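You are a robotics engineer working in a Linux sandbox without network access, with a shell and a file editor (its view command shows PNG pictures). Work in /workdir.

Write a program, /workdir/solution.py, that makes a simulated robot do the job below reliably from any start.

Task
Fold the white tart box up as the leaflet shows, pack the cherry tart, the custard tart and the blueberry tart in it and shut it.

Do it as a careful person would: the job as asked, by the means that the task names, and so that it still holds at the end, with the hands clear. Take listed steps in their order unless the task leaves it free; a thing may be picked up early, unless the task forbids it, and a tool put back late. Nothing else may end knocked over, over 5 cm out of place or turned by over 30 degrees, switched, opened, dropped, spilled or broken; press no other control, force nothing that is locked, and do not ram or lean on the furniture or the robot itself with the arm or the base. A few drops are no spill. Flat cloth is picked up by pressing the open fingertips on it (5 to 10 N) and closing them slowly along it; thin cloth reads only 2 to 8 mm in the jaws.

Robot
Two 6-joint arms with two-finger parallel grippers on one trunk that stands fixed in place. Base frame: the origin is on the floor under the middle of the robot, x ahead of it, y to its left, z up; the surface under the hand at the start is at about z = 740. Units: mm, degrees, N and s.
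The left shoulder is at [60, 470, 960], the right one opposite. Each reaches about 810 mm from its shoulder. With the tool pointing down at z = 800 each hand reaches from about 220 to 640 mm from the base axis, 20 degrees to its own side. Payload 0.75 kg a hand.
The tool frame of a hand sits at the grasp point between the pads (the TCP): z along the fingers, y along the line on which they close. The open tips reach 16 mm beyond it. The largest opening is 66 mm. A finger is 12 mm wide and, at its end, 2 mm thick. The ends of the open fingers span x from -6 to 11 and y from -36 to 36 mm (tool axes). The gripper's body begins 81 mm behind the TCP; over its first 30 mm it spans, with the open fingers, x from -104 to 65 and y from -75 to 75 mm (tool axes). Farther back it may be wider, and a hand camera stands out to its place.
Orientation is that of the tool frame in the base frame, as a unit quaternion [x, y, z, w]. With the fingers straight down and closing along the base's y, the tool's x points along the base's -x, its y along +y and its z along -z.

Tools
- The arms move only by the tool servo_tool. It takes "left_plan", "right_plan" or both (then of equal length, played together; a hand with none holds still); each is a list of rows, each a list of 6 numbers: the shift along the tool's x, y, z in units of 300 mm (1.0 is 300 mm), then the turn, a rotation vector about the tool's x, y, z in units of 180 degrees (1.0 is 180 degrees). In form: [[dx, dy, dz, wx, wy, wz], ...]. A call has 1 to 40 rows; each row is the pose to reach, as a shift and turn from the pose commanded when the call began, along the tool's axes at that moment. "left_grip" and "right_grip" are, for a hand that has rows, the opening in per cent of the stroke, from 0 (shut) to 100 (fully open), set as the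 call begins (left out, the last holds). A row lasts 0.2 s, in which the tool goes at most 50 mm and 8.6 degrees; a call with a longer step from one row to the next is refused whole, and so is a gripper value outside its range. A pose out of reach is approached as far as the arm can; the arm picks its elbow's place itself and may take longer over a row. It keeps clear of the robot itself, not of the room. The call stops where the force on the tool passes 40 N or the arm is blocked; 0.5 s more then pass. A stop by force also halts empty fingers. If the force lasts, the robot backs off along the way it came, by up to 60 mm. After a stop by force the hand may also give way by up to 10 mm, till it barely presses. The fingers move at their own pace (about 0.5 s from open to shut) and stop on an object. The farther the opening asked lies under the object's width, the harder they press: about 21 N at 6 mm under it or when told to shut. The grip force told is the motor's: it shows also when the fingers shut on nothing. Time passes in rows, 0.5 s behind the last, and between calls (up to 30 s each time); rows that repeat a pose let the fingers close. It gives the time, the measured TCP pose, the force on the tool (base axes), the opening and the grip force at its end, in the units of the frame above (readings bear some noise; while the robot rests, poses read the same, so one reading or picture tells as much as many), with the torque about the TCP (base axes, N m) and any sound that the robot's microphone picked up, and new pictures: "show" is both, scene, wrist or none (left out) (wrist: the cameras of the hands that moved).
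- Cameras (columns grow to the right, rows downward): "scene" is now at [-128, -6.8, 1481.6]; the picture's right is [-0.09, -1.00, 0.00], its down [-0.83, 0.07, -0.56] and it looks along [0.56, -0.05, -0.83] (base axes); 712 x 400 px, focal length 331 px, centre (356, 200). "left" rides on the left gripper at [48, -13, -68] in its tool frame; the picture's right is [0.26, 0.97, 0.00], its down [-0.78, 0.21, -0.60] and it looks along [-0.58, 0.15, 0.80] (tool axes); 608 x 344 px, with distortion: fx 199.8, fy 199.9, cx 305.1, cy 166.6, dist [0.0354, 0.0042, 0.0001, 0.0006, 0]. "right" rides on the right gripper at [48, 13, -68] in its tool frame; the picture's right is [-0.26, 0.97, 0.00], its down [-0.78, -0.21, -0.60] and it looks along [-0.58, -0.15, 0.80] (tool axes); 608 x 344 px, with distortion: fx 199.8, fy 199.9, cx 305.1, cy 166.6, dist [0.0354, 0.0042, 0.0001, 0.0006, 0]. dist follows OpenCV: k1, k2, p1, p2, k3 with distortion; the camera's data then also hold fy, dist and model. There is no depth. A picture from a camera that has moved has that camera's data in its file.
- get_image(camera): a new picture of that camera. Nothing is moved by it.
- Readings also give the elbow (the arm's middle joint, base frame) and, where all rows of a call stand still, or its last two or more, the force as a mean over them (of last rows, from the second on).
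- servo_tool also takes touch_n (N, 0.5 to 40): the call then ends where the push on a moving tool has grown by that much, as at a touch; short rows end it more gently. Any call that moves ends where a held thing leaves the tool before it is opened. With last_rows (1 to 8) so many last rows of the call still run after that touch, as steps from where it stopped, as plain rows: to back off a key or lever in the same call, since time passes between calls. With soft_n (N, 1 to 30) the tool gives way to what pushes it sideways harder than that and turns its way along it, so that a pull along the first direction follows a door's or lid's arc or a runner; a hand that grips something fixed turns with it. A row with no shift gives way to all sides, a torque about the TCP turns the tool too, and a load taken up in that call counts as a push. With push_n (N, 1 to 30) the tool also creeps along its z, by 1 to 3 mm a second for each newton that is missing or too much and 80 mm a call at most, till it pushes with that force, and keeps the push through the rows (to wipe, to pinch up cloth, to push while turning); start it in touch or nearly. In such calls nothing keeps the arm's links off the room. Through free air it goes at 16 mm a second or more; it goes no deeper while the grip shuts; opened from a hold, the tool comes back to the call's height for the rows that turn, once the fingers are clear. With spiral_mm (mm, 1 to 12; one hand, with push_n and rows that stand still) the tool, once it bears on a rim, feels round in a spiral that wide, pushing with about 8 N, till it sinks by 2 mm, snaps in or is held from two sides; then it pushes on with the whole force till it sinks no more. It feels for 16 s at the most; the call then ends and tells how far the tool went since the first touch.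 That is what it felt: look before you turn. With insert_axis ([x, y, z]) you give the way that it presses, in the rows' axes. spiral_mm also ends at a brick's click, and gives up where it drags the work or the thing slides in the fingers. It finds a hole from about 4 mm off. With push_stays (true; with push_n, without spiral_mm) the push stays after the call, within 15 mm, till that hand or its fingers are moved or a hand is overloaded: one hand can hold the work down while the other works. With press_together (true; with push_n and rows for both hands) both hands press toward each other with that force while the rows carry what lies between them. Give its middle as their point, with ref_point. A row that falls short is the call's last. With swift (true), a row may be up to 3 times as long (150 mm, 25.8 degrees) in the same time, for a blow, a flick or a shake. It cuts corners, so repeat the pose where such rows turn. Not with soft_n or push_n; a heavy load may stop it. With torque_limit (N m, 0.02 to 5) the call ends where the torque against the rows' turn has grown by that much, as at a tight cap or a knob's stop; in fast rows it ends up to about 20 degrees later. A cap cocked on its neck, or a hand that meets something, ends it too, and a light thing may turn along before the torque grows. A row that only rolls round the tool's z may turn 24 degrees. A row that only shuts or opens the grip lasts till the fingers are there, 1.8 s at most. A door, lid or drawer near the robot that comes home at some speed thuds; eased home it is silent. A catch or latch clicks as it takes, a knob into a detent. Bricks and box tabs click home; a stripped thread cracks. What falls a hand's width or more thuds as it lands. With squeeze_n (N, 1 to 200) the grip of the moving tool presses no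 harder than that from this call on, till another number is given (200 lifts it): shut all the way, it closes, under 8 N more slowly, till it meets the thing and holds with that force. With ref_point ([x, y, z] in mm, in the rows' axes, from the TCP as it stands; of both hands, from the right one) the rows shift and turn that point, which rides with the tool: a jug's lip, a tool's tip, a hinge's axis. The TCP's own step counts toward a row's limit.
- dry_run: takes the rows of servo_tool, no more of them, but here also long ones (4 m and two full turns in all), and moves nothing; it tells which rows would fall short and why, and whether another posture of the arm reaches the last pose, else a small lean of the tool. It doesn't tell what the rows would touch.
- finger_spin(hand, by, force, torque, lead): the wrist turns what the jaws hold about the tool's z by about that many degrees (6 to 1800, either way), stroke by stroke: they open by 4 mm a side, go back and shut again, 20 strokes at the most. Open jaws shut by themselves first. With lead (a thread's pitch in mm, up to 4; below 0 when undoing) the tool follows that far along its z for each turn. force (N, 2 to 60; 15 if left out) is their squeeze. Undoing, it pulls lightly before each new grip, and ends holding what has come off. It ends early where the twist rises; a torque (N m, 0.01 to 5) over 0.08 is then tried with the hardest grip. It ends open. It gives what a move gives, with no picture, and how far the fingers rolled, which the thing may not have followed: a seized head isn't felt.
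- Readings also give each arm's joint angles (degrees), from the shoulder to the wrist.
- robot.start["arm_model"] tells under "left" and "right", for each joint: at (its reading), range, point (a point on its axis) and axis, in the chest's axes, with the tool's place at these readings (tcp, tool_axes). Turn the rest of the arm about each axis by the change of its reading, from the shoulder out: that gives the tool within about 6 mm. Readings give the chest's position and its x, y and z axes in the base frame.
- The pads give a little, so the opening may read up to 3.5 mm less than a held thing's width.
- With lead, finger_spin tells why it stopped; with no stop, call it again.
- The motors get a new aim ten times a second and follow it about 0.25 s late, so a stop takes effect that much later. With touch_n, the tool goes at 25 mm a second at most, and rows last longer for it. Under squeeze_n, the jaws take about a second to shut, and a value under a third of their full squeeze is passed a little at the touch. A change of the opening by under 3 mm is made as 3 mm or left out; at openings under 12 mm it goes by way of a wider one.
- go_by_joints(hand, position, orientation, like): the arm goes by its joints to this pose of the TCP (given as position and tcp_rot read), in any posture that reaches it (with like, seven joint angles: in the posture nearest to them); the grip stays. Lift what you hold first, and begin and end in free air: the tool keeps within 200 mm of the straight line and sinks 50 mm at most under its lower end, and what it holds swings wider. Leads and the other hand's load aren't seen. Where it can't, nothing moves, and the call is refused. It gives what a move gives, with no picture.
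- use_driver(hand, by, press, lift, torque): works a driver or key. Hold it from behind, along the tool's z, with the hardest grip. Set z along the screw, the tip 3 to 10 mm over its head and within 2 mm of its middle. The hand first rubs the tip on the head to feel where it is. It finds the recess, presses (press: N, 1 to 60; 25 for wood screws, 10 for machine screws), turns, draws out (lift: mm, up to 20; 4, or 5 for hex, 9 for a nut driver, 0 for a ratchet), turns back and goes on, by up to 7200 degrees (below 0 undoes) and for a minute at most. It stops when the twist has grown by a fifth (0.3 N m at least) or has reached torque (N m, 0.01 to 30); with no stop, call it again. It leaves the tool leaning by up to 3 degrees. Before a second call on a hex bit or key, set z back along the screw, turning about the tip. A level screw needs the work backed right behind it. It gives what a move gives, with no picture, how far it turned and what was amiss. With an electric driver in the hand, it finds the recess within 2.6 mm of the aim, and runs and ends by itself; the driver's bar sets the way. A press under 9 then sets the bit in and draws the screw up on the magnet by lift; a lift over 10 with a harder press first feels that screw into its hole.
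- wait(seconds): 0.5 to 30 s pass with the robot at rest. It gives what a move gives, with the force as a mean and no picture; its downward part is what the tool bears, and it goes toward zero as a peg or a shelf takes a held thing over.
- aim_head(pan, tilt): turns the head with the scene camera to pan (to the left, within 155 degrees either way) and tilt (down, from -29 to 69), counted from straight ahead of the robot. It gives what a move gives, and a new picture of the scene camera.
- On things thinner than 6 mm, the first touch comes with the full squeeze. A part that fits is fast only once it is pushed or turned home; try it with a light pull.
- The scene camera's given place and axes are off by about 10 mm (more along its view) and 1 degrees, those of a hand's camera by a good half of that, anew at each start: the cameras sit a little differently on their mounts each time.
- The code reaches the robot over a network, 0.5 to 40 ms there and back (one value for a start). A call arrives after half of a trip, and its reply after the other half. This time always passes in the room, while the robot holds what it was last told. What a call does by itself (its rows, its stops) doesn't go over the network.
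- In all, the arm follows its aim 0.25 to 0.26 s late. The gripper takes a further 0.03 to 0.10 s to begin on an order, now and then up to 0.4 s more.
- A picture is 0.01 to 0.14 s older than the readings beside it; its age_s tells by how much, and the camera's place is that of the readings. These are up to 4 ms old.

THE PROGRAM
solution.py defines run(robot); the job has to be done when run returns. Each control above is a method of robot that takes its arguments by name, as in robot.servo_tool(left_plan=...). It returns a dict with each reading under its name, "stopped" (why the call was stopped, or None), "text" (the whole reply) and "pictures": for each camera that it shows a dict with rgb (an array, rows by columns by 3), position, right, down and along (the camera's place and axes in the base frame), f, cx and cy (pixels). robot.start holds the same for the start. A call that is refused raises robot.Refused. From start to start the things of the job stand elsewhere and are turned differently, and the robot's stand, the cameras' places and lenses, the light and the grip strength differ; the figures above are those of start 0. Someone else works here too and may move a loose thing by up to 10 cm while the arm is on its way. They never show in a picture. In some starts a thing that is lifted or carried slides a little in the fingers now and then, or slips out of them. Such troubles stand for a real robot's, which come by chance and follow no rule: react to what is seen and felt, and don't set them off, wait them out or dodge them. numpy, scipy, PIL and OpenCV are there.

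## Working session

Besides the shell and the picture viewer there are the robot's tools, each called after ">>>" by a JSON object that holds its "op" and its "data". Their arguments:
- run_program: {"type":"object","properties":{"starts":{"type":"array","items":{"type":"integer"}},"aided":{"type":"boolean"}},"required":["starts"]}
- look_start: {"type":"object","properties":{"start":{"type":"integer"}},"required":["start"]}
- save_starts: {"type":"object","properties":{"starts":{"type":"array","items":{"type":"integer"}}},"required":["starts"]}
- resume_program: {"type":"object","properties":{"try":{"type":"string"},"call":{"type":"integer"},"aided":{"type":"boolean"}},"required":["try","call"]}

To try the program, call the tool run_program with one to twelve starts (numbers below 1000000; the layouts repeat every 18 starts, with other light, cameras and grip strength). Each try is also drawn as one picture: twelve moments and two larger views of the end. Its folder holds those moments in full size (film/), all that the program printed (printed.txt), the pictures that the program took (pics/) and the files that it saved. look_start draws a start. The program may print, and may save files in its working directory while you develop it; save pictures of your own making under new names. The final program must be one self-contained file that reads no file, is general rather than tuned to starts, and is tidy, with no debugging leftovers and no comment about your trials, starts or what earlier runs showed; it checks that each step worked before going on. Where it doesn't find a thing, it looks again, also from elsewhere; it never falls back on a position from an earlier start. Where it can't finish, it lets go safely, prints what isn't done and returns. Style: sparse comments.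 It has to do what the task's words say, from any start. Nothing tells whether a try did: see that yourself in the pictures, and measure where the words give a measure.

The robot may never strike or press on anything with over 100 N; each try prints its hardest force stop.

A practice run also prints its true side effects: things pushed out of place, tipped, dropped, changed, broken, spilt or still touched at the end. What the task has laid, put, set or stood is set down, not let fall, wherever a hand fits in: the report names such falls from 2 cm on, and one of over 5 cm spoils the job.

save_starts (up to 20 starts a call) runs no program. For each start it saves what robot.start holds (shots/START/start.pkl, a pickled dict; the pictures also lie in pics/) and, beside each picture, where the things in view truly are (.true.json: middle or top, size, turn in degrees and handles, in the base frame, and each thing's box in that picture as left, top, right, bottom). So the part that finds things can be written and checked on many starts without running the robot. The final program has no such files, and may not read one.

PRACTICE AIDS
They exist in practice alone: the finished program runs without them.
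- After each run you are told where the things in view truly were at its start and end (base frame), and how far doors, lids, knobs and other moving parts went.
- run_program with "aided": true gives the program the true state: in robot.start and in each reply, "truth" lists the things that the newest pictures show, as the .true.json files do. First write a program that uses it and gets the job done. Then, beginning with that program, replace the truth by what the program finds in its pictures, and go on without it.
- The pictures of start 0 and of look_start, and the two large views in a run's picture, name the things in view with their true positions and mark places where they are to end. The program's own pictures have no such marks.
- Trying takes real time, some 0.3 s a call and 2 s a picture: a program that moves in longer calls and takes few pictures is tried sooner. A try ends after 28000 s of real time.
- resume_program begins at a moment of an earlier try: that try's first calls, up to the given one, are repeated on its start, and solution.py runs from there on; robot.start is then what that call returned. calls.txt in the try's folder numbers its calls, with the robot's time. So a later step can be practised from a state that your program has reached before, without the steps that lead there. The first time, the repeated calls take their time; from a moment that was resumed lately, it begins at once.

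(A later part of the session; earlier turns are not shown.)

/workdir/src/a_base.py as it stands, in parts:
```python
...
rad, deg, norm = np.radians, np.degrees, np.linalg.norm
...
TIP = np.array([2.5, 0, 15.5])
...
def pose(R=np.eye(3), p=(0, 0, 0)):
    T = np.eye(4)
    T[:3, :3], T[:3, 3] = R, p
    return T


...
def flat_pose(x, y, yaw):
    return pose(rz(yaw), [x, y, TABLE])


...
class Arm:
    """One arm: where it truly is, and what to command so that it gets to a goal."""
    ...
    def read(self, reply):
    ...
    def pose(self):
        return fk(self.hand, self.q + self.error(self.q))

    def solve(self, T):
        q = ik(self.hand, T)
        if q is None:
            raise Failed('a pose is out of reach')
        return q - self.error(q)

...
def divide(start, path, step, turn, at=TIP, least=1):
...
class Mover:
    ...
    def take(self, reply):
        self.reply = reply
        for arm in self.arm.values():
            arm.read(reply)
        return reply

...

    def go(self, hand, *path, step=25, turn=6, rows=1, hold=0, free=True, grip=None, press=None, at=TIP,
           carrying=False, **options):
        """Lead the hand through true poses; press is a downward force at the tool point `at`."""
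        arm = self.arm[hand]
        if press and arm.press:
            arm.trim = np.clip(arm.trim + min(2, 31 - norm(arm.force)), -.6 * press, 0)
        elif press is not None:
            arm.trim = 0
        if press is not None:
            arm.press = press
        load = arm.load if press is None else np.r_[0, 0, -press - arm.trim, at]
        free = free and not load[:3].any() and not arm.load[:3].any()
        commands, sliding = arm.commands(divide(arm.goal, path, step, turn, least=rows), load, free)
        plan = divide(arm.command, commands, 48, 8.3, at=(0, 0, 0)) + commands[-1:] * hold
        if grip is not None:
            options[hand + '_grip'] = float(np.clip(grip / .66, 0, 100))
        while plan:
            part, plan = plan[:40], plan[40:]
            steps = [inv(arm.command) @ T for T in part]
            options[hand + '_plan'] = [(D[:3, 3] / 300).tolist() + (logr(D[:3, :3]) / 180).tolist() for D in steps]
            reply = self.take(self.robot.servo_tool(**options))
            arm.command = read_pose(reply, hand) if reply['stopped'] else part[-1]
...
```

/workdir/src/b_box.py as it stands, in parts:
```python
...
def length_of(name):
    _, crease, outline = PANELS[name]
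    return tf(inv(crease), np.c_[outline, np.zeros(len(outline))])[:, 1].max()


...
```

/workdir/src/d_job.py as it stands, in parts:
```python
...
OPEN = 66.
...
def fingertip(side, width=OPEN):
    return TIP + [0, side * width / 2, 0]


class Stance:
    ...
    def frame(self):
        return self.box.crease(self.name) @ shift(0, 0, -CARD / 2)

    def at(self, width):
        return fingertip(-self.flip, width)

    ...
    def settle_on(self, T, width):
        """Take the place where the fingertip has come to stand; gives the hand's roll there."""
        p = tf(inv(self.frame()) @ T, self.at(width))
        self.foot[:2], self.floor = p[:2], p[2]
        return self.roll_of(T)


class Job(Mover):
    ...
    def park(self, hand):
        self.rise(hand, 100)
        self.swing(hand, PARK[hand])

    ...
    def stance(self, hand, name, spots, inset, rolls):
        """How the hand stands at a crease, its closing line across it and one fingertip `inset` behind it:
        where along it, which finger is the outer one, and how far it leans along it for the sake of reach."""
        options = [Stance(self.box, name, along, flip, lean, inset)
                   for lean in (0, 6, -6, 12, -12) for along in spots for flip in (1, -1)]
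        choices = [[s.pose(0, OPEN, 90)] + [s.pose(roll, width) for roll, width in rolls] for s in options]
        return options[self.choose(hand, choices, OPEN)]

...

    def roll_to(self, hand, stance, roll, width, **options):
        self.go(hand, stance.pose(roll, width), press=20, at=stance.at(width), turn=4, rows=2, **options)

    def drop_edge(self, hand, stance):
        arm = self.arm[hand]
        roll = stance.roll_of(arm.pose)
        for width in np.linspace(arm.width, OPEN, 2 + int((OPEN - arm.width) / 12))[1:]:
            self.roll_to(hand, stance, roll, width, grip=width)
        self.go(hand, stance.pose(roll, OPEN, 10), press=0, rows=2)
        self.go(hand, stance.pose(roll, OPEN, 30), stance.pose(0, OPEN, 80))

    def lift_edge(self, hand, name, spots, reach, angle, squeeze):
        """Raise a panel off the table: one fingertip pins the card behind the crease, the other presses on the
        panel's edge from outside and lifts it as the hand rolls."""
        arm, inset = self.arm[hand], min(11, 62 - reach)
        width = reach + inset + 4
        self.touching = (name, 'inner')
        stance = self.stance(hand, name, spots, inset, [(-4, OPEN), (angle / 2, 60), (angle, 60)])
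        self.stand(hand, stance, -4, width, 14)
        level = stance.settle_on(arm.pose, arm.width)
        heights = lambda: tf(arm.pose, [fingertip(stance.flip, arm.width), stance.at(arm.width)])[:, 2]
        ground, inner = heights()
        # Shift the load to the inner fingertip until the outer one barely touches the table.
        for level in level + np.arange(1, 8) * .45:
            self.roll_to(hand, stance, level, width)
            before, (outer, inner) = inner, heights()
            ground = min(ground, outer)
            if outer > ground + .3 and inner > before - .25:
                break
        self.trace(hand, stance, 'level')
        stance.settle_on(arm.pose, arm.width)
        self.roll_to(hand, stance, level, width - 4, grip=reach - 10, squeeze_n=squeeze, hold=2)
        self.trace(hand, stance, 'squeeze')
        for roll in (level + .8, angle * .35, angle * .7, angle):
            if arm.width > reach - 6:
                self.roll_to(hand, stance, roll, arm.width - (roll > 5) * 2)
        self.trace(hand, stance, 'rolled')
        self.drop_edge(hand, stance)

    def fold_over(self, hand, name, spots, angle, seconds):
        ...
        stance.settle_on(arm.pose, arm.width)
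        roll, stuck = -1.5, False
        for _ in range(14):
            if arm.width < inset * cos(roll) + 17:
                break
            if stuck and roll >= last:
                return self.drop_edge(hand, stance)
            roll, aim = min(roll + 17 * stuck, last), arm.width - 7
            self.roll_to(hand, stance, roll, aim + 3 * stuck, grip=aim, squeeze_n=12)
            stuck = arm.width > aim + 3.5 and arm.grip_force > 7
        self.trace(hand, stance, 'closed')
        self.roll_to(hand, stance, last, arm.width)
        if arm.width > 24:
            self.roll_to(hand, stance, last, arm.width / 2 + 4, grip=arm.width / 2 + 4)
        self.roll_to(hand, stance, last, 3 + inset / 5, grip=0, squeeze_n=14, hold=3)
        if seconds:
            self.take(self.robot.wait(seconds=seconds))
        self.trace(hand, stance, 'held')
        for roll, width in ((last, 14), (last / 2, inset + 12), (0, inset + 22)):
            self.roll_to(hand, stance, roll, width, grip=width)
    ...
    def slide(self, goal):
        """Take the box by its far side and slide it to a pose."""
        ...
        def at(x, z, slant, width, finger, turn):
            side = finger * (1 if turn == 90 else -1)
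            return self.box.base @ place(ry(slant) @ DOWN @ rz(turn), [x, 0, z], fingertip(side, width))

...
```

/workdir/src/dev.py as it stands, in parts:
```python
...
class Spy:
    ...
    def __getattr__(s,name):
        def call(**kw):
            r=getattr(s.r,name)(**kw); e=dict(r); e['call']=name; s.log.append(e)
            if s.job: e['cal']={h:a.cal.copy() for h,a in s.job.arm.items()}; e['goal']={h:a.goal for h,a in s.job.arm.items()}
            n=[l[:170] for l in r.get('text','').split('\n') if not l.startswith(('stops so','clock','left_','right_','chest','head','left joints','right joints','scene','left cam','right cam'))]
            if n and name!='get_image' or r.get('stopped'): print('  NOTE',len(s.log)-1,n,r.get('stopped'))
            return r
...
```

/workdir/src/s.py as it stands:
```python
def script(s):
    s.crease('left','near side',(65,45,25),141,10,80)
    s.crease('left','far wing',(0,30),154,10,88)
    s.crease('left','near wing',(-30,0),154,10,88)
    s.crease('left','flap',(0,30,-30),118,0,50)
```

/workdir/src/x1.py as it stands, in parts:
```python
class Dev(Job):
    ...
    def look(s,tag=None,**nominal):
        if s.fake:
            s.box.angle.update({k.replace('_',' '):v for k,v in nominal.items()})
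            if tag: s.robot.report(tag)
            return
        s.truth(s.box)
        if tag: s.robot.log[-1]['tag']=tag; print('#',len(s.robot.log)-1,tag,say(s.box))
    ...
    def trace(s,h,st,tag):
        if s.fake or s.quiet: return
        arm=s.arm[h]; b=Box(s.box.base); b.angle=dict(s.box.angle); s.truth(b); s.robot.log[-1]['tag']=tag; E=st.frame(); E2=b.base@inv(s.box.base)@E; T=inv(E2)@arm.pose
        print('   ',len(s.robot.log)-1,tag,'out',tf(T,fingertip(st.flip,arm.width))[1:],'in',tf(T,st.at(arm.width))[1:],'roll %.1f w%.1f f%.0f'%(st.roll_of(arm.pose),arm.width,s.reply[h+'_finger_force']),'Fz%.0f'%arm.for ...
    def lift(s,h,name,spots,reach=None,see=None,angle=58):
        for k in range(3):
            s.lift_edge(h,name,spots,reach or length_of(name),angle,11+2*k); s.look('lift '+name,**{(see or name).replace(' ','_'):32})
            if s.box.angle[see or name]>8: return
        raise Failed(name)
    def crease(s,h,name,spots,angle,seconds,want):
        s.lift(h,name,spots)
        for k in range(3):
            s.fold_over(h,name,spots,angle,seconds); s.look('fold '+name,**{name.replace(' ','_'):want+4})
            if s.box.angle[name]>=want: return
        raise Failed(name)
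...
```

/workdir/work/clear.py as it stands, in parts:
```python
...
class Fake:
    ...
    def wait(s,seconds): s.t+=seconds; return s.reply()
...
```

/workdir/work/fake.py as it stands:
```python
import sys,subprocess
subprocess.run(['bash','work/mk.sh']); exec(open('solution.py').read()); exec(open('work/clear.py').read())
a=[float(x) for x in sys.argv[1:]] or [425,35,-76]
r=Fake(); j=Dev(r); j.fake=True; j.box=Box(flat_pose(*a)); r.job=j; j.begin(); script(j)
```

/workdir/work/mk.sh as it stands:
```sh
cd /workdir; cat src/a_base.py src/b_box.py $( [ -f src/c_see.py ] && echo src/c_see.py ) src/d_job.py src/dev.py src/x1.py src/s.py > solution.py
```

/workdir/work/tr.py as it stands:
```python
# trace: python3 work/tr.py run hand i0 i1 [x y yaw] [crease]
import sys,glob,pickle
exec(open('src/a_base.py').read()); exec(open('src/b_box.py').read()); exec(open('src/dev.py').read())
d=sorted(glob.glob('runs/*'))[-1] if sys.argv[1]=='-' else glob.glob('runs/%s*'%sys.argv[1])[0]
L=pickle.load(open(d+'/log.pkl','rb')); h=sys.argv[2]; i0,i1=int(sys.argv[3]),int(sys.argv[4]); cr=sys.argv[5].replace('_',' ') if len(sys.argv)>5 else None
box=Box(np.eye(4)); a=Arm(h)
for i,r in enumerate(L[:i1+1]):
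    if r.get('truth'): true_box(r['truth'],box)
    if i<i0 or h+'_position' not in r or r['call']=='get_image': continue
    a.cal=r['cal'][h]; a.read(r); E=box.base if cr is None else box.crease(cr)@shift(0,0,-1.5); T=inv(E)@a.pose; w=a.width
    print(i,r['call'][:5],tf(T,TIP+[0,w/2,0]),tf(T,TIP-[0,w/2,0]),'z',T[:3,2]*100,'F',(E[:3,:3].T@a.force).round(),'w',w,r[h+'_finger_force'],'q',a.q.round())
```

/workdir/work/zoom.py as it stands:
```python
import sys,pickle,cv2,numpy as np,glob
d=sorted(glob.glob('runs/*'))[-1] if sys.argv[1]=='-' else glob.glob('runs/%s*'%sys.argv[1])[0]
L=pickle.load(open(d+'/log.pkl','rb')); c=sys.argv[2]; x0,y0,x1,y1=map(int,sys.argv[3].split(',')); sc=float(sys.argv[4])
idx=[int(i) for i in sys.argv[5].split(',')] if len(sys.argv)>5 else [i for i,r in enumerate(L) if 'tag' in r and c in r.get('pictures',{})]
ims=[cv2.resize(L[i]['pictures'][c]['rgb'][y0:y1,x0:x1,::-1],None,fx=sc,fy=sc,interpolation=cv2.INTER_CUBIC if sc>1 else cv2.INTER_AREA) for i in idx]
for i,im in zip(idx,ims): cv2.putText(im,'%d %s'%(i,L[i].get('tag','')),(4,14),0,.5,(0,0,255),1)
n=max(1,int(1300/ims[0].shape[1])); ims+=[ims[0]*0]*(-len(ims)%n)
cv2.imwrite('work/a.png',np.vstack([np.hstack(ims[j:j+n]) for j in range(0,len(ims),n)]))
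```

```bash
cd /workdir; head -8 runs/032*/printed.txt | cut -c1-140; python3 work/tr.py - left 64 98 far_wing | cut -c1-150
```

```text
# 3 begin (425.0 31.1 -76.2) ns=1 nbe=1 fs=85 ffe=-4 fbe=-4
    15 level out [57.8 -2.2] in [-8.2  0.4] roll -2.3 w66.0 f0 Fz23 dy0.1 ang 1
    17 squeeze out [51.5 -1.9] in [-8.1  0.4] roll -2.2 w59.7 f10 Fz22 dy0.4 ang 1
    22 rolled out [25.3 43.4] in [-1.6  1.1] roll 57.5 w50.1 f8 Fz32 dy0.2 ang 61
# 27 lift near side (436.1 33.8 -75.8) ns=27 fs=84 fw=1 ffe=-4 fbe=-4
  NOTE 40 ['stopped in row 4 (left hand): the held thing left the tool; the commanded pose is now the measured one'] stopped in row 4 (left 
  NOTE 41 ['stopped in row 1 (left hand): the held thing left the tool; the commanded pose is now the measured one'] stopped in row 1 (left 
    45 closed out [ 7.3 17. ] in [-7.1  1.3] roll 47.4 w21.3 f0 Fz23 dy0.2 ang 112
64 servo [ 0.2 47.3 -3. ] [  0.4 -12.9   0.7] z [ -0.2  -6.1 -99.8] F [-1.  0. 21.] w 60.3 0.1 q [ 22.  39.  93.   6.  51. -55.]
65 servo [ 0.3 47.2 -2.9] [  0.5 -13.3   0.5] z [  0.3  -5.5 -99.8] F [ 2.  2. 12.] w 60.6 0.0 q [ 22.  39.  93.   6.  50. -55.]
66 servo [ 0.2 47.1 -2.8] [  0.3 -13.4   0.1] z [  0.3  -4.8 -99.9] F [ 3.  4. 12.] w 60.6 0.1 q [ 22.  38.  94.   6.  50. -55.]
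67 servo [ 0.1 47.1 -2.3] [  0.3 -13.4   0.1] z [ -0.   -4.  -99.9] F [ 3.  4. 12.] w 60.6 0.1 q [ 22.  38.  94.   5.  49. -54.]
69 servo [ 0.3 46.2 -2.2] [  0.4 -13.7   0.1] z [  0.4  -4.  -99.9] F [ 4.  6. 11.] w 60.0 9.0 q [ 22.  38.  94.   5.  49. -54.]
71 servo [ 0.3 46.4 -1.6] [  0.4 -13.6   0.1] z [   0.6   -2.9 -100. ] F [ 2.  4. 13.] w 60.0 9.0 q [ 22.  38.  95.   5.  48. -54.]
72 servo [ 0.3 38.  18.3] [  0.4 -11.1   0.7] z [  0.9  33.8 -94.1] F [1. 3. 6.] w 52.2 0.0 q [ 29.  30. 112. -27.  26. -19.]
73 servo [ 1.3 15.2 22.8] [  1.3 -11.3   0.8] z [  0.2  63.9 -76.9] F [-1. -3. 21.] w 34.5 0.1 q [ 38.  30. 123. -86.  30.  46.]
75 servo [ 1.4 21.6 27.6] [  1.3 -11.    0.6] z [  0.4  63.7 -77. ] F [-3. -3. 25.] w 42.3 0.1 q [ 38.  30. 122. -85.  30.  45.]
76 servo [ 0.9 30.7 35.1] [  1.2 -11.2   1. ] z [  0.4  63.1 -77.6] F [0. 4. 9.] w 54.0 0.0 q [ 37.  29. 122. -83.  29.  42.]
77 servo [ 0.2 38.4 41.5] [  1.1 -11.8   1. ] z [  0.   62.8 -77.8] F [-2.  0. 12.] w 64.5 0.0 q [ 37.  29. 121. -82.  29.  40.]
78 servo [ 2.7 41.1 54. ] [ 2.8 -9.9 12.1] z [  0.8  63.5 -77.2] F [-0. -0. -2.] w 66.0 0.0 q [ 37.  27. 121. -80.  29.  37.]
79 servo [ 3.3 55.  80.9] [  2.8 -11.   80.6] z [   1.     0.4 -100. ] F [-2. -3.  1.] w 66.0 0.1 q [ 22.  28.  94.   4.  57. -53.]
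81 servo [ 3.9 57.  97.5] [ 3.4 -8.9 97.1] z [   0.8    0.7 -100. ] F [ 0. -0. -2.] w 66.0 0.1 q [ 22.  27.  92.   4.  60. -53.]
82 servo [ 1.7 52.3 92.7] [  1.7 -13.7  93.5] z [   0.3   -1.3 -100. ] F [ 1. -0.  1.] w 66.0 0.1 q [ 22.  27.  93.   4.  60. -52.]
84 servo [ 0.1 50.   6.9] [  0.2 -16.    8.1] z [   0.7   -1.9 -100. ] F [1. 1. 1.] w 66.0 0.0 q [ 22.  36.  96.   5.  48. -53.]
85 servo [-1.9 47.7 -1.7] [ -1.8 -18.3   0.3] z [  -0.3   -2.9 -100. ] F [-2. -1. 22.] w 66.0 0.4 q [ 22.  37.  96.   5.  48. -53.]
86 servo [-1.6 45.6 -1.1] [ -1.6 -18.6   0.1] z [   0.8   -1.8 -100. ] F [ 2.  6. 10.] w 64.2 9.5 q [ 22.  37.  97.   5.  46. -53.]
87 servo [-1.3 41.5 16.9] [ -1.5 -18.    0.4] z [  0.8  26.7 -96.4] F [ 4.  5. 14.] w 61.8 9.3 q [ 28.  30. 110. -17.  29. -29.]
88 servo [-1.1 33.3 29.7] [ -0.9 -13.1   0.9] z [  0.9  52.9 -84.9] F [ 1.  2. 16.] w 54.6 0.1 q [ 35.  28. 120. -66.  25.  24.]
89 servo [-1.  34.3 28.1] [-1.1 -8.1  0.9] z [  1.1  54.1 -84.1] F [ 2.  9. 20.] w 50.4 8.6 q [ 35.  28. 120. -69.  25.  26.]
90 servo [-1.2 34.5 27.7] [-1.4 -7.1  0.8] z [  1.1  54.3 -84. ] F [ 4. 10. 27.] w 49.5 9.6 q [ 35.  28. 120. -69.  25.  26.]
91 servo [-0.6 27.9 33.4] [-0.8 -0.9  1.2] z [  1.4  74.5 -66.7] F [ 3.  9. 21.] w 43.2 6.4 q [ 41.  32. 126. -98.  39.  61.]
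92 servo [-0.5 29.7 32.2] [-0.9  2.3  1.3] z [  2.   74.8 -66.3] F [ 3.  8. 23.] w 41.4 9.7 q [ 41.  32. 126. -99.  39.  62.]
93 servo [-0.5 33.4 36.2] [-1.2  1.8  0.9] z [  1.   74.5 -66.7] F [ 1.  5. 10.] w 47.4 0.1 q [ 41.  32. 126. -98.  39.  61.]
94 servo [-0.3 38.7 42.1] [-1.   1.7  0.7] z [  1.3  74.4 -66.7] F [-0.  5. 11.] w 55.5 0.1 q [ 41.  31. 126. -98.  39.  60.]
95 servo [ 0.1 44.3 48.1] [-0.8  1.8  0.9] z [  1.2  74.3 -66.9] F [ 1.  5. 10.] w 63.6 0.2 q [ 41.  31. 126. -97.  38.  59.]
96 servo [ 2.5 45.4 64.8] [-0.5  1.7 15.8] z [ -1.6  74.7 -66.5] F [ 2.  2. -3.] w 65.7 0.3 q [ 41.  29. 126. -96.  38.  58.]
97 servo [-3.6 67.4 78.1] [-0.5  2.  77.9] z [   0.8    0.5 -100. ] F [-1. -2.  1.] w 65.4 0.0 q [ 22.  27.  96.   4.  56. -52.]
```

```bash
cd /workdir; python3 - <<'EOF'
s=open('src/a_base.py').read()
s=s.replace("arm.trim = np.clip(arm.trim + min(2, 31 - norm(arm.force)), -.6 * press, 0)",
 "felt = norm(arm.force)\n            arm.trim = .8 * arm.trim + np.clip(felt, .85 * arm.press, 30) - felt\n            arm.trim = np.clip(arm.trim, -.6 * press, .3 * press)")
open('src/a_base.py','w').write(s)
s=open('src/d_job.py').read()
a=s.index("    def drop_edge"); b=s.index("    def lift_edge")
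s=s[:a]+'''    def drop_edge(self, hand, stance, reach):
        arm = self.arm[hand]
        roll, wide = stance.settle_on(arm.pose, arm.width), min(OPEN, reach + 12)
        for width in np.linspace(arm.width, wide, 2 + int(abs(wide - arm.width) / 9))[1:]:
            self.go(hand, stance.pose(roll, width), press=9, at=stance.at(width), grip=width, rows=2)
        self.go(hand, stance.pose(roll, wide, 10), press=0, rows=2)
        self.go(hand, stance.pose(roll, OPEN, 30), stance.pose(0, OPEN, 80), grip=OPEN)

'''+s[b:]
s=s.replace("self.drop_edge(hand, stance)","self.drop_edge(hand, stance, reach)")
s=s.replace("arm, inset = self.arm[hand], min(11, 62 - reach)","arm, inset = self.arm[hand], min(9, 62 - reach)")
s=s.replace('''        self.trace(hand, stance, 'rolled')
        self.drop_edge''','''        self.take(self.robot.wait(seconds=3))
        self.trace(hand, stance, 'rolled')
        self.drop_edge''')
s=s.replace("        self.trace(hand, stance, 'level')\n","").replace("        self.trace(hand, stance, 'squeeze')\n","").replace("        self.trace(hand, stance, 'closed')\n","")
open('src/d_job.py','w').write(s)
open('src/s.py','w').write('''def script(s):
    s.crease('left','near side',(65,45,25),141,10,80)
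    s.crease('left','far wing',(0,30),154,10,88)
    s.crease('left','near wing',(-30,0),154,10,88)
    s.crease('left','flap',(0,30,-30),118,0,50)
    s.slide(flat_pose(425,35,-76)); s.look('slid'); s.park('left')
    s.lift('right','top',(0,),200-142.3,'inner',40,10)
''')
x=open('src/x1.py').read()
x=x.replace("reach or length_of(name),angle,11+2*k)","reach or length_of(name),angle,11+k if s.box.angle[see or name]<3 else 7.5)")
x=x.replace("see=None,angle=58)","see=None,angle=58,want=20)").replace("[see or name]>8: return","[see or name]>want: return").replace("for k in range(3):\n            s.lift_edge","for k in range(4):\n            s.lift_edge")
open('src/x1.py','w').write(x)
d=open('src/dev.py').read()
d=d.replace("print('  NOTE',len(s.log)-1,n,r.get('stopped'))","print('  NOTE',len(s.log)-1,*[l.split('; the comm')[0].split('(the read')[0] for l in n])")
open('src/dev.py','w').write(d)
EOF
python3 work/fake.py 425 35 -76 | tail -2
```

```text
slid                   t=221 joint 7 l J2
lift top               t=249 joint 7 r J2
```

>>> {"op": "resume_program", "data": {"try": "028_start8", "call": 98, "aided": true}}

```text
start 8: the program ran to its end; ended at 259 s after 111 calls; force stops 1, the hardest at 42 N; side effects: tart box lid is still touched; tart box right dust is still touched; picture: runs/033_start8/film.png
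truly, at the start (base frame, mm): white tart box middle [397.0, 5.0, 741.0], turned -4.0 degrees; cherry tart middle [278.0, -252.0, 751.0], turned 103.0 degrees; white tart box inside top [397.0, 6.0, 743.0], turned -4.0 degrees; custard tart middle [487.0, -296.0, 751.0], turned 114.0 degrees; blueberry tart middle [589.0, -265.0, 751.0], turned 117.0 degrees; white tart box left side middle [286.0, 12.0, 741.0], turned to -0.0 degrees (shut 90.0, open 0.0); white tart box left back ear middle [294.0, 127.0, 741.0], turned to 0.0 degrees (shut 90.0, open 0.0); white tart box left front ear middle [279.0, -103.0, 741.0], turned to -0.0 degrees (shut 90.0, open 0.0); white tart box back wall middle [404.0, 120.0, 741.0], turned to -0.0 degrees (shut 90.0, open 0.0); white tart box inner wall middle [385.0, -170.0, 741.0], turned to -0.0 degrees (shut 90.0, open 0.0); white tart box front wall middle [389.0, -111.0, 741.0], turned to -0.0 degrees (shut 90.0, open 0.0); white tart box wall top middle [387.0, -141.0, 741.0], turned to -0.0 degrees (shut 90.0, open 0.0); white tart box left lid wing middle [312.0, 240.0, 741.0], turned to 0.0 degrees (shut 90.0, open 0.0); white tart box right side middle [507.0, -3.0, 741.0], turned to -0.0 degrees (shut 90.0, open 0.0); white tart box lid middle [411.0, 230.0, 741.0], turned to 0.0 degrees (shut 90.0, open 0.0); white tart box right back ear middle [514.0, 112.0, 741.0], turned to 0.0 degrees (shut 90.0, open 0.0)
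truly, at the end (base frame, mm): white tart box middle [470.0, -18.0, 742.0], turned 25.0 degrees; cherry tart middle [278.0, -252.0, 751.0], turned 103.0 degrees; white tart box inside top [469.0, -16.0, 743.0], turned 25.0 degrees; custard tart middle [487.0, -296.0, 751.0], turned 114.0 degrees; blueberry tart middle [589.0, -265.0, 751.0], turned 117.0 degrees; white tart box right lid wing middle [438.0, 220.0, 760.0], turned to 117.9 degrees (shut 90.0, open 0.0); white tart box lid middle [376.0, 188.0, 741.0], turned to 0.1 degrees (shut 90.0, open 0.0); white tart box lid flap middle [332.0, 284.0, 742.0], turned to 0.1 degrees (shut 90.0, open 0.0); white tart box right back ear middle [503.0, 124.0, 768.0], turned to -3.7 degrees (shut 90.0, open 0.0); white tart box back wall middle [422.0, 87.0, 742.0], turned to 0.0 degrees (shut 90.0, open 0.0); white tart box left lid wing middle [283.0, 149.0, 742.0], turned to 0.1 degrees (shut 90.0, open 0.0); white tart box left back ear middle [342.0, 50.0, 768.0], turned to -0.4 degrees (shut 90.0, open 0.0); white tart box right side middle [549.0, 19.0, 768.0], turned to 83.6 degrees (shut 90.0, open 0.0); white tart box left side middle [390.0, -55.0, 768.0], turned to 81.0 degrees (shut 90.0, open 0.0); leaflet middle [721.0, 162.0, 873.0], turned -88.0 degrees; white tart box left front ear middle [438.0, -159.0, 768.0], turned to -0.4 degrees (shut 90.0, open 0.0)
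truly, parts that move: white tart box left side turns from 90 (shut) to 0 (open) degrees: -0 at the start, -0 to 137.9 on the way, 81 at the end; white tart box left back ear turns from 90 (shut) to 0 (open) degrees: 0 at the start, -6.8 to 0.8 on the way, -0.4 at the end; white tart box left front ear turns from 90 (shut) to 0 (open) degrees: -0 at the start, -6.8 to 1 on the way, -0.4 at the end; white tart box back wall turns from 90 (shut) to 0 (open) degrees: -0 at the start, -2.8 to 0.2 on the way, 0 at the end; white tart box inner wall turns from 90 (shut) to 0 (open) degrees: -0 at the start, -0 to 1.2 on the way, 1.2 at the end; white tart box front wall turns from 90 (shut) to 0 (open) degrees: -0 at the start, -0 to 1.8 on the way, 0 at the end; white tart box wall top turns from 90 (shut) to 0 (open) degrees: -0 at the start, -0.1 to 1.2 on the way, 1.1 at the end; white tart box left lid wing turns from 90 (shut) to 0 (open) degrees: 0 at the start, 0 to 0.1 on the way, 0.1 at the end
# 3 begin (425.0 31.1 -76.2) ns=1 nbe=1 fs=85 ffe=-4 fbe=-4
    22 rolled out [24.8 43.7] in [-1.5  1.4] roll 58.1 w49.8 f9 Fz28 dy-0.3 ang 60
# 27 lift near side (428.4 39.1 -73.4) fro=1 top=1 ns=30 nfe=1 fs=84 ffe=-4 fbe=-4
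    45 held out [-5.4  3.4] in [-7.6  1. ] roll 47.8 w3.3 f13 Fz29 dy2.0 ang 138
# 51 fold near side (425.6 41.2 -74.0) top=1 ns=82 fs=84 ffe=-5 fbe=-4
    67 rolled out [22.5 12.4] in [-10.3   0.7] roll 19.8 w34.8 f0 Fz16 dy0.7 ang 3
# 73 lift far wing (424.2 41.4 -73.7) top=1 ns=82 fs=84 fw=3 ffe=-5 fbe=-4
    87 rolled out [23.2 36.1] in [1.4 0.9] roll 58.2 w41.4 f10 Fz26 dy-4.6 ang 64
# 92 lift far wing (437.5 49.1 -74.4) top=1 inn=1 bac=-3 lid=-5 ns=82 fs=84 fw=34 ffe=-5 fbe=-4
    110 held out [-0.4 15.3] in [-1.8 13.7] roll 47.5 w2.1 f14 Fz31 dy-18.5 ang 34
  NOTE 111 stopped in row 2 (left hand): the force on the tool passed its limit at 42 N 
FAILED the left hand was stopped (stopped in row 2 (left hand): the force on the tool passed its limit at 42 N (the readings are from after the stop); the commanded pose is now the measured one)
```

```bash
cd /workdir; python3 work/zoom.py - scene 120,70,400,270 2.2 87,92,94,110;  python3 work/tr.py - left 85 94 far_wing | cut -c1-150
```

```text
85 servo [-2.3 23.4 36. ] [-2.4  1.4  0.9] z [  0.5  84.8 -53. ] F [ 3.  7. 25.] w 41.4 9.6 q [  47.   36.  130. -103.   52.   74.]
86 wait [-2.3 23.2 36.1] [-2.4  1.4  0.9] z [  0.7  85.  -52.7] F [ 3.  7. 26.] w 41.4 9.6 q [  47.   36.  130. -104.   53.   75.]
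88 servo [-1.6 26.8 41.8] [-2.   1.1  0.9] z [  0.7  84.7 -53.2] F [-2. -3. 11.] w 48.3 0.1 q [  46.   35.  130. -103.   52.   74.]
89 servo [-1.7 31.  48.1] [-2.3  1.1  0.6] z [  0.8  84.6 -53.3] F [-1. -3. 10.] w 56.1 0.1 q [  46.   35.  130. -104.   52.   73.]
90 servo [ 0.  31.3 59.5] [-2.2  0.8 11. ] z [ -1.1  84.7 -53.2] F [ 2.  1. -3.] w 57.3 0.1 q [  46.   33.  130. -103.   51.   72.]
91 servo [ 6.5 43.2 92.3] [  7.5 -22.8  91.8] z [-13.3   0.5 -99.1] F [-2. -2.  0.] w 66.0 0.1 q [ 21.  25. 100.   3.  54. -51.]
93 servo [  7.   40.1 104. ] [  7.8 -25.9 104.2] z [-12.2  -0.4 -99.2] F [-0.  1. -2.] w 66.0 0.1 q [ 21.  24.  99.   3.  57. -51.]
94 servo [ 10.7  51.6 100.4] [  6.9 -14.3 102. ] z [-18.9  -1.3 -98.2] F [-2. -3. -0.] w 66.0 0.1 q [ 26.  30.  89.   0.  64. -46.]Traceback (most recent call last):
  File "/workdir/work/zoom.py", line 5, in <module>
    ims=[cv2.resize(L[i]['pictures'][c]['rgb'][y0:y1,x0:x1,::-1],None,fx=sc,fy=sc,interpolation=cv2.INTER_CUBIC if sc>1 else cv2.INTER_AREA) for i in idx]
                    ~~~~~~~~~~~~~~~~^^^
KeyError: 'scene'
```

View /workdir/work/a.png

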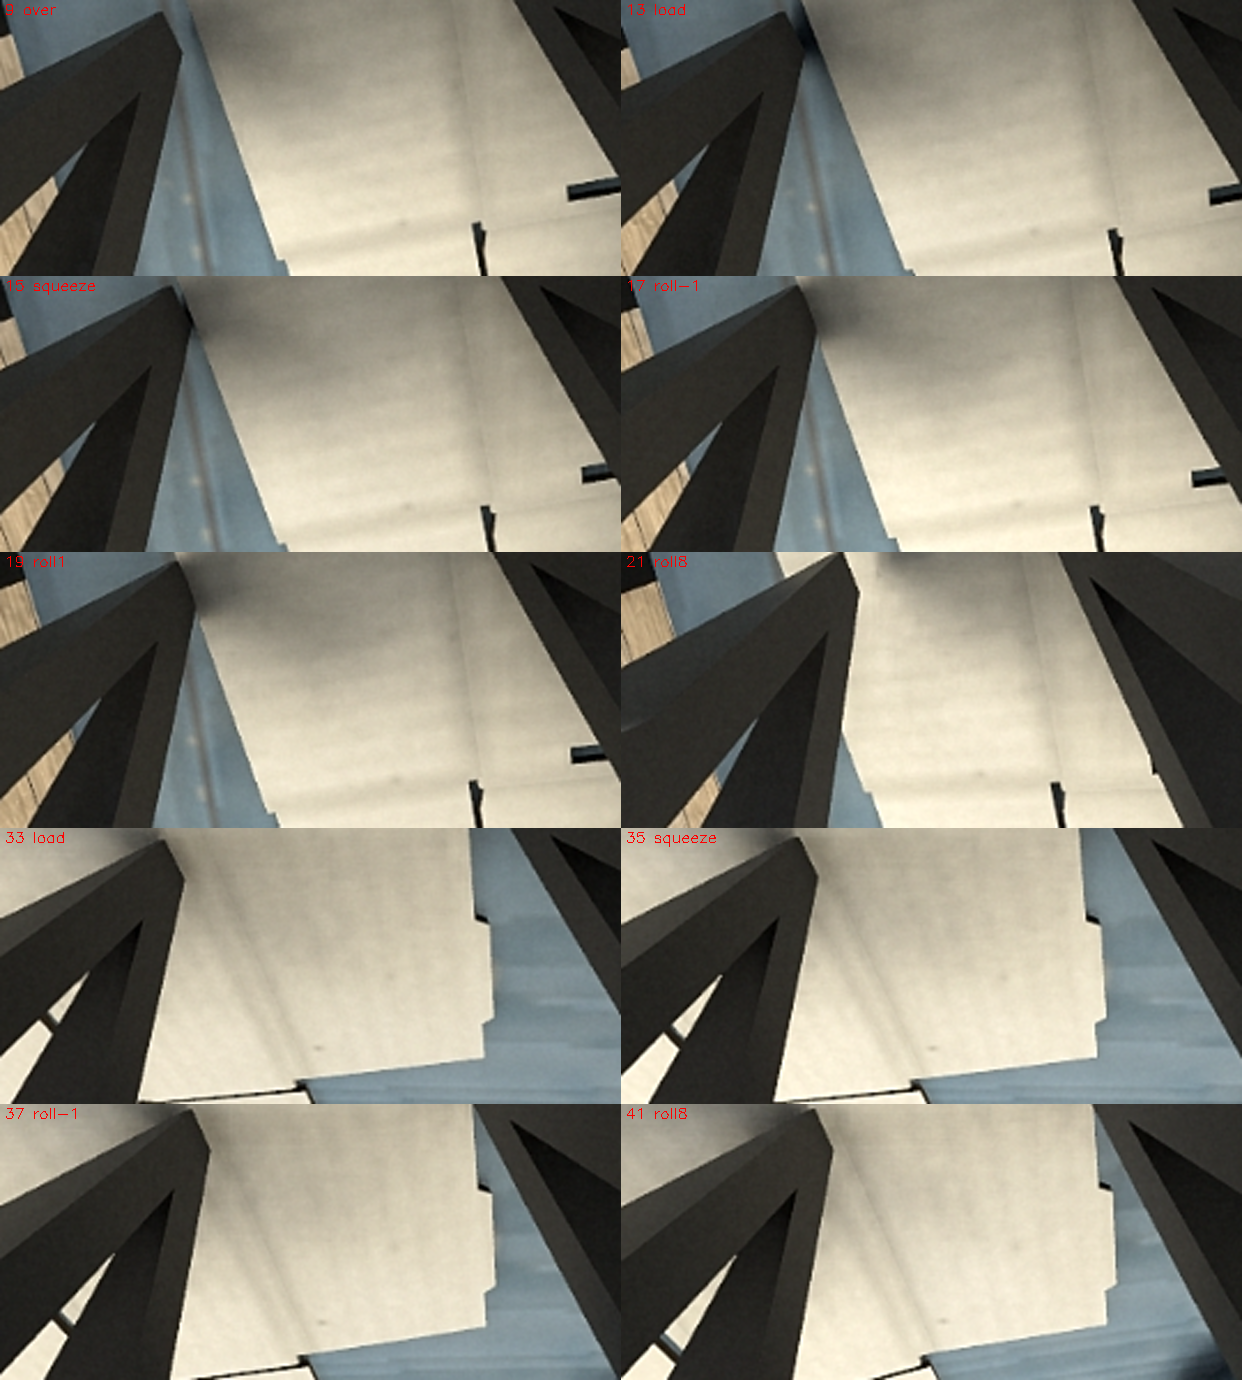

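```bash
cd /workdir; python3 work/zoom.py - scene 120,60,400,260 2.2 87,92
```

```text
(no output)
```

View /workdir/work/a.png

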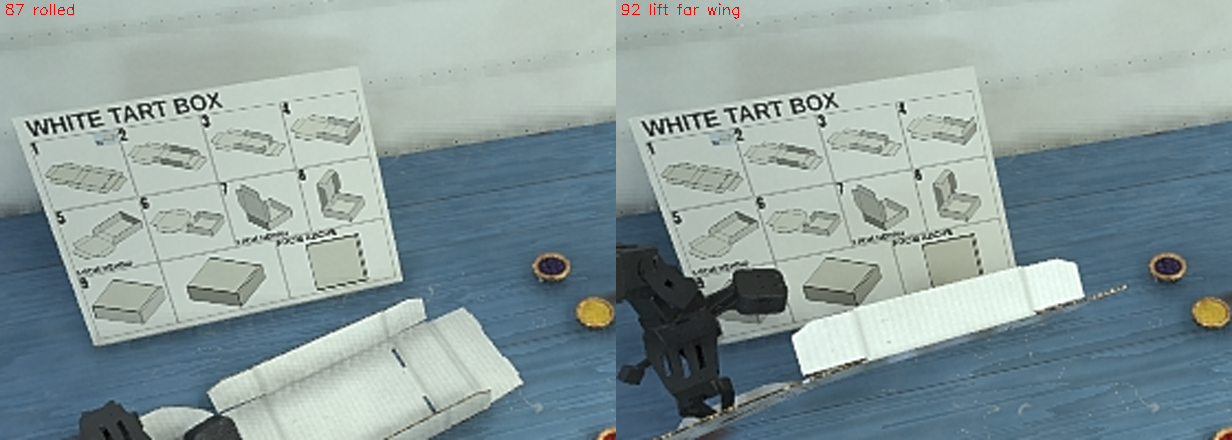

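```bash
cd /workdir; python3 - <<'EOF'
import pickle,glob,numpy as np
exec(open('src/a_base.py').read()); np.set_printoptions(precision=1,suppress=True,linewidth=200)
L=pickle.load(open(glob.glob('runs/033*')[0]+'/log.pkl','rb'))
print(L[91]['text'][:900])
for i in (72,89,90,91,93,94,95,96,97,98,99):
    r=L[i]
    if r['call']=='get_image': continue
    a=Arm('left'); a.cal=r['cal']['left']; a.read(r); print(i,r['clock'],a.q, 'goal q',a.solve(r['goal']['left']),r['left_force'],r['left_wrist_torque'])
EOF
```

```text
clock: 228.6
left_position: [456.9, 306.0, 835.0]
left_tcp_rot: [0.576, 0.817, -0.02, 0.012]
left_force: [-2.3, 1.3, -0.1]
left_wrist_torque: [0.11, -0.09, 0.02]
left_gripper_width: 66.0
left_finger_force: 0.1
left_joint angles: [21.2, 25.0, 0.0, 100.0, 3.2, 54.3, -51.0]
left_elbow: [228.9, 403.9, 1206.8]
right_position: [328.0, -404.5, 936.4]
right_tcp_rot: [-0.008, 1.0, -0.021, 0.005]
right_force: [0.5, -0.2, 0.3]
right_wrist_torque: [0.0, -0.05, -0.01]
right_gripper_width: 66.0
right_finger_force: 0.0
right_joint angles: [15.5, -10.1, 0.0, 125.8, -2.7, 64.6, 15.8]
right_elbow: [65.7, -468.0, 1265.9]
left joints allow a turn about the tool's z of: [120.0, -220.0]
chest position: [-0.0, 0.0, 959.9]
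chest axes: [[1.0, 0.0, 0.0], [0.0, 1.0, 0.0], [0.0, 0.0, 1.0]]
head pan, tilt: [-15.0, 47.4]
72 202.7 [ 22.2  25.   99.6   3.1  54.6 -49.8] goal q [ 22.2  25.2  99.4   3.4  54.8 -50.2] [-2.6, 0.9, 0.3] [-0.02, -0.05, -0.02]
89 224.8 [  45.8   34.8  129.8 -103.5   51.5   73. ] goal q [  45.8   34.9  129.8 -103.8   52.    73.5] [-3.3, 0.1, 9.9] [0.3, 0.1, 0.18]
90 225.8 [  45.7   33.4  130.2 -102.8   51.3   71.7] goal q [  45.8   33.5  130.2 -103.1   51.7   72.2] [1.6, -1.5, -2.8] [0.09, -0.11, 0.07]
91 228.6 [ 21.3  25.  100.    3.1  54.3 -50.9] goal q [ 21.3  25.1  99.4   3.4  54.9 -50.9] [-2.3, 1.3, -0.1] [0.11, -0.09, 0.02]
93 229.4 [ 21.2  24.1  98.5   3.5  57.1 -51.2] goal q [ 21.3  23.9  98.8   3.4  56.7 -50.9] [0.6, 0.1, -2.5] [0.07, -0.09, 0.0]
94 230.3 [ 26.1  29.8  89.2   0.4  64.5 -45.9] goal q [ 25.9  29.5  89.3   0.5  64.4 -45.9] [-3.2, 1.1, -0.6] [0.08, -0.06, 0.0]
96 233.1 [ 29.5  42.8  84.6  -0.2  57.1 -38.7] goal q [ 29.6  43.   84.8  -0.2  56.7 -38.4] [-4.5, 2.8, 5.4] [-0.04, 0.27, -0.07]
97 233.8 [ 29.5  42.8  84.6  -0.3  57.  -38.8] goal q [ 29.6  43.   84.8  -0.2  56.7 -38.4] [0.2, 0.5, 12.6] [-0.07, 0.47, -0.08]
98 234.6 [ 29.5  42.8  84.6  -0.2  57.  -38.8] goal q [ 29.6  43.   84.8  -0.2  56.7 -38.4] [-0.1, 1.2, 11.7] [-0.09, 0.43, -0.07]
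99 235.3 [ 29.5  42.8  84.6  -0.2  57.  -38.8] goal q [ 29.6  43.   84.8  -0.2  56.7 -38.4] [0.1, 0.8, 12.8] [-0.07, 0.47, -0.05]
```

```bash
cd /workdir; python3 - <<'EOF'
s=open('src/a_base.py').read()
s=s.replace("press=None, at=TIP,\n           carrying=False, **options):","press=None, at=TIP,\n           push=(0, 0), carrying=False, **options):")
s=s.replace("np.r_[0, 0, -press - arm.trim, at]","np.r_[push, -press - arm.trim, at]")
s=s.replace('''        commands, sliding = arm.commands(divide(arm.goal, path, step, turn, least=rows), load, free)
''','''        if press:
            rows = max(rows, int(abs(arm.solve(path[-1]) - arm.solve(arm.goal)).max() / 5 / len(path)))
        commands, sliding = arm.commands(divide(arm.goal, path, step, turn, least=rows), load, free)
''')
open('src/a_base.py','w').write(s)
s=open('src/d_job.py').read()
s=s.replace('''    def roll_to(self, hand, stance, roll, width, **options):
        self.go(hand, stance.pose(roll, width), press=20, at=stance.at(width), turn=4, rows=2, **options)
''','''    def roll_to(self, hand, stance, roll, width, brace=0, **options):
        """Roll about the pressed inner fingertip; brace takes part of the jaws' pull off that fingertip."""
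        self.go(hand, stance.pose(roll, width), press=20, at=stance.at(width), push=-brace * stance.frame()[:2, 1],
                turn=4, rows=2, **options)
''')
s=s.replace("self.roll_to(hand, stance, level, width - 4, grip","self.roll_to(hand, stance, level, width - 4, 2, grip")
s=s.replace("self.roll_to(hand, stance, roll, arm.width - (roll > 5) * 2)","self.roll_to(hand, stance, roll, arm.width - (roll > 5) * 2, 4)")
s=s.replace("aim + 3 * stuck, grip=aim","aim + 3 * stuck, 2, grip=aim")
s=s.replace("min(9, 62 - reach)","min(11, 62 - reach)")
open('src/d_job.py','w').write(s)
x=open('src/x1.py').read()
x=x.replace("angle=58","angle=53")
open('src/x1.py','w').write(x)
t=open('work/tr.py').read()
t=t.replace("if r.get('truth'):","if r.get('truth') and r.get('call','get_image')=='get_image':")
open('work/tr.py','w').write(t)
EOF
python3 work/fake.py 425 35 -76 | tail -2
```

```text
slid                   t=224 joint 7 l J2
lift top               t=252 joint 7 r J2
```

>>> {"op": "resume_program", "data": {"try": "028_start8", "call": 98, "aided": true}}

```text
start 8: the program ran to its end; ended at 341 s after 175 calls; force stops 1, the hardest at 48 N; side effects: tart box left dust is still touched; picture: runs/034_start8/film.png
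truly, at the start (base frame, mm): white tart box middle [397.0, 5.0, 741.0], turned -4.0 degrees; cherry tart middle [278.0, -252.0, 751.0], turned 103.0 degrees; white tart box inside top [397.0, 6.0, 743.0], turned -4.0 degrees; custard tart middle [487.0, -296.0, 751.0], turned 114.0 degrees; blueberry tart middle [589.0, -265.0, 751.0], turned 117.0 degrees; white tart box left side middle [286.0, 12.0, 741.0], turned to -0.0 degrees (shut 90.0, open 0.0); white tart box left back ear middle [294.0, 127.0, 741.0], turned to 0.0 degrees (shut 90.0, open 0.0); white tart box left front ear middle [279.0, -103.0, 741.0], turned to -0.0 degrees (shut 90.0, open 0.0); white tart box back wall middle [404.0, 120.0, 741.0], turned to -0.0 degrees (shut 90.0, open 0.0); white tart box inner wall middle [385.0, -170.0, 741.0], turned to -0.0 degrees (shut 90.0, open 0.0); white tart box front wall middle [389.0, -111.0, 741.0], turned to -0.0 degrees (shut 90.0, open 0.0); white tart box wall top middle [387.0, -141.0, 741.0], turned to -0.0 degrees (shut 90.0, open 0.0); white tart box left lid wing middle [312.0, 240.0, 741.0], turned to 0.0 degrees (shut 90.0, open 0.0); white tart box right side middle [507.0, -3.0, 741.0], turned to -0.0 degrees (shut 90.0, open 0.0); white tart box lid middle [411.0, 230.0, 741.0], turned to 0.0 degrees (shut 90.0, open 0.0); white tart box right back ear middle [514.0, 112.0, 741.0], turned to 0.0 degrees (shut 90.0, open 0.0)
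truly, at the end (base frame, mm): white tart box middle [437.0, 20.0, 742.0], turned 21.0 degrees; cherry tart middle [278.0, -252.0, 751.0], turned 103.0 degrees; white tart box inside top [437.0, 22.0, 743.0], turned 21.0 degrees; custard tart middle [487.0, -296.0, 751.0], turned 114.0 degrees; blueberry tart middle [589.0, -265.0, 751.0], turned 117.0 degrees; white tart box left lid wing middle [262.0, 199.0, 744.0], turned to 6.8 degrees (shut 90.0, open 0.0); white tart box left back ear middle [315.0, 97.0, 768.0], turned to 0.2 degrees (shut 90.0, open 0.0); white tart box lid middle [357.0, 232.0, 741.0], turned to 0.3 degrees (shut 90.0, open 0.0); white tart box back wall middle [396.0, 129.0, 742.0], turned to -0.3 degrees (shut 90.0, open 0.0); white tart box lid flap middle [319.0, 331.0, 742.0], turned to 0.3 degrees (shut 90.0, open 0.0); white tart box right lid wing middle [428.0, 263.0, 762.0], turned to 95.2 degrees (shut 90.0, open 0.0); white tart box left side middle [355.0, -11.0, 768.0], turned to 81.6 degrees (shut 90.0, open 0.0); white tart box right back ear middle [480.0, 160.0, 768.0], turned to -4.2 degrees (shut 90.0, open 0.0); white tart box right side middle [519.0, 51.0, 768.0], turned to 82.8 degrees (shut 90.0, open 0.0); white tart box left front ear middle [396.0, -118.0, 768.0], turned to 0.1 degrees (shut 90.0, open 0.0); white tart box front wall middle [479.0, -88.0, 742.0], turned to 0.5 degrees (shut 90.0, open 0.0)
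truly, parts that move: white tart box left side turns from 90 (shut) to 0 (open) degrees: -0 at the start, -0 to 139.2 on the way, 81.6 at the end; white tart box left back ear turns from 90 (shut) to 0 (open) degrees: 0 at the start, -10 to 0.8 on the way, 0.2 at the end; white tart box left front ear turns from 90 (shut) to 0 (open) degrees: -0 at the start, -10 to 0.2 on the way, 0.1 at the end; white tart box back wall turns from 90 (shut) to 0 (open) degrees: -0 at the start, -2.9 to 0.3 on the way, -0.3 at the end; white tart box inner wall turns from 90 (shut) to 0 (open) degrees: -0 at the start, -0 to 0.2 on the way, 0.2 at the end; white tart box front wall turns from 90 (shut) to 0 (open) degrees: -0 at the start, -0.1 to 1 on the way, 0.5 at the end; white tart box wall top turns from 90 (shut) to 0 (open) degrees: -0 at the start, -0.1 to 0.1 on the way, 0.1 at the end; white tart box left lid wing turns from 90 (shut) to 0 (open) degrees: 0 at the start, 0 to 81 on the way, 6.8 at the end
# 3 begin (425.0 31.1 -76.2) ns=1 nbe=1 fs=85 ffe=-4 fbe=-4
    22 rolled out [26.1 42.7] in [-4.6  1.6] roll 53.2 w51.3 f9 Fz27 dy-1.6 ang 59
# 27 lift near side (430.1 34.2 -75.5) ns=30 nbe=1 fs=84 ffe=-4 fbe=-4
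    46 held out [-6.8  4.3] in [-9.8  0.9] roll 47.8 w4.5 f14 Fz29 dy0.9 ang 139
# 52 fold near side (428.3 35.9 -75.9) ns=83 fs=84 ffe=-4 fbe=-4
    69 rolled out [19.4 38.4] in [-8.5  0.9] roll 53.3 w46.8 f10 Fz26 dy-2.5 ang 67
# 74 lift far wing (442.5 39.3 -77.0) bac=-3 lid=-5 ns=82 fs=84 fw=36 ffe=-4 fbe=-4
    91 held out [-4.  15.5] in [-6.3 13.1] roll 47.8 w3.3 f13 Fz22 dy-15.6 ang 144
# 97 fold far wing (478.1 -16.3 -68.0) ns=82 fs=84 fw=86 ffe=-4 fbe=-4
    114 held out [-19.2   6.6] in [-24.8   0.3] roll 48.3 w8.4 f14 Fz28 dy0.8 ang 159
# 120 fold far wing (477.1 -15.2 -68.0) ns=82 fs=84 fw=95 ffe=-4 fbe=-4
    138 rolled out [14.7 21.3] in [-12.5   1.1] roll 36.7 w33.9 f0 Fz22 dy0.8 ang 14
# 144 lift near wing (476.6 -14.6 -67.9) ns=82 nw=14 fs=84 fw=95 ffe=-4 fbe=-4
    162 rolled out [13.9 35.6] in [-12.3   0.9] roll 53.0 w43.5 f9 Fz29 dy-0.8 ang 81
# 167 lift near wing (459.9 -16.4 -65.0) bac=-3 lid=-4 ns=82 nw=44 fs=84 fw=95 ffe=-4 fbe=-4
  NOTE 175 stopped in row 2 (left hand): the force on the tool passed its limit at 48 N 
FAILED the left hand was stopped (stopped in row 2 (left hand): the force on the tool passed its limit at 48 N (the readings are from after the stop); the commanded pose is now the measured one)
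```

```bash
cd /workdir; python3 - <<'EOF'
s=open('src/d_job.py').read()
a=s.index("    def drop_edge"); b=s.index("    def lift_edge")
s=s[:a]+'''    def drop_edge(self, hand, stance):
        arm = self.arm[hand]
        roll = stance.settle_on(arm.pose, arm.width)
        widths = np.linspace(arm.width, OPEN, 2 + int((OPEN - arm.width) / 9))[1:]
        for roll, width in [(roll, w) for w in widths] + [(3, OPEN)]:
            self.go(hand, stance.pose(roll, width), press=10, at=stance.at(width), grip=width, rows=2)
        self.go(hand, stance.pose(3, OPEN, 10), press=0, rows=2)
        self.go(hand, stance.pose(0, OPEN, 80))

'''+s[b:]
s=s.replace("self.drop_edge(hand, stance, reach)","self.drop_edge(hand, stance)")
open('src/d_job.py','w').write(s)
EOF
python3 work/fake.py 425 35 -76 | tail -1; sed -n 148,152p runs/034*/calls.txt
```

```text
lift top               t=262 joint 7 r J2
148 170.6 s servo_tool
149 171.9 s servo_tool
150 171.9 s get_image
151 172.7 s servo_tool
152 179.5 s servo_tool
```

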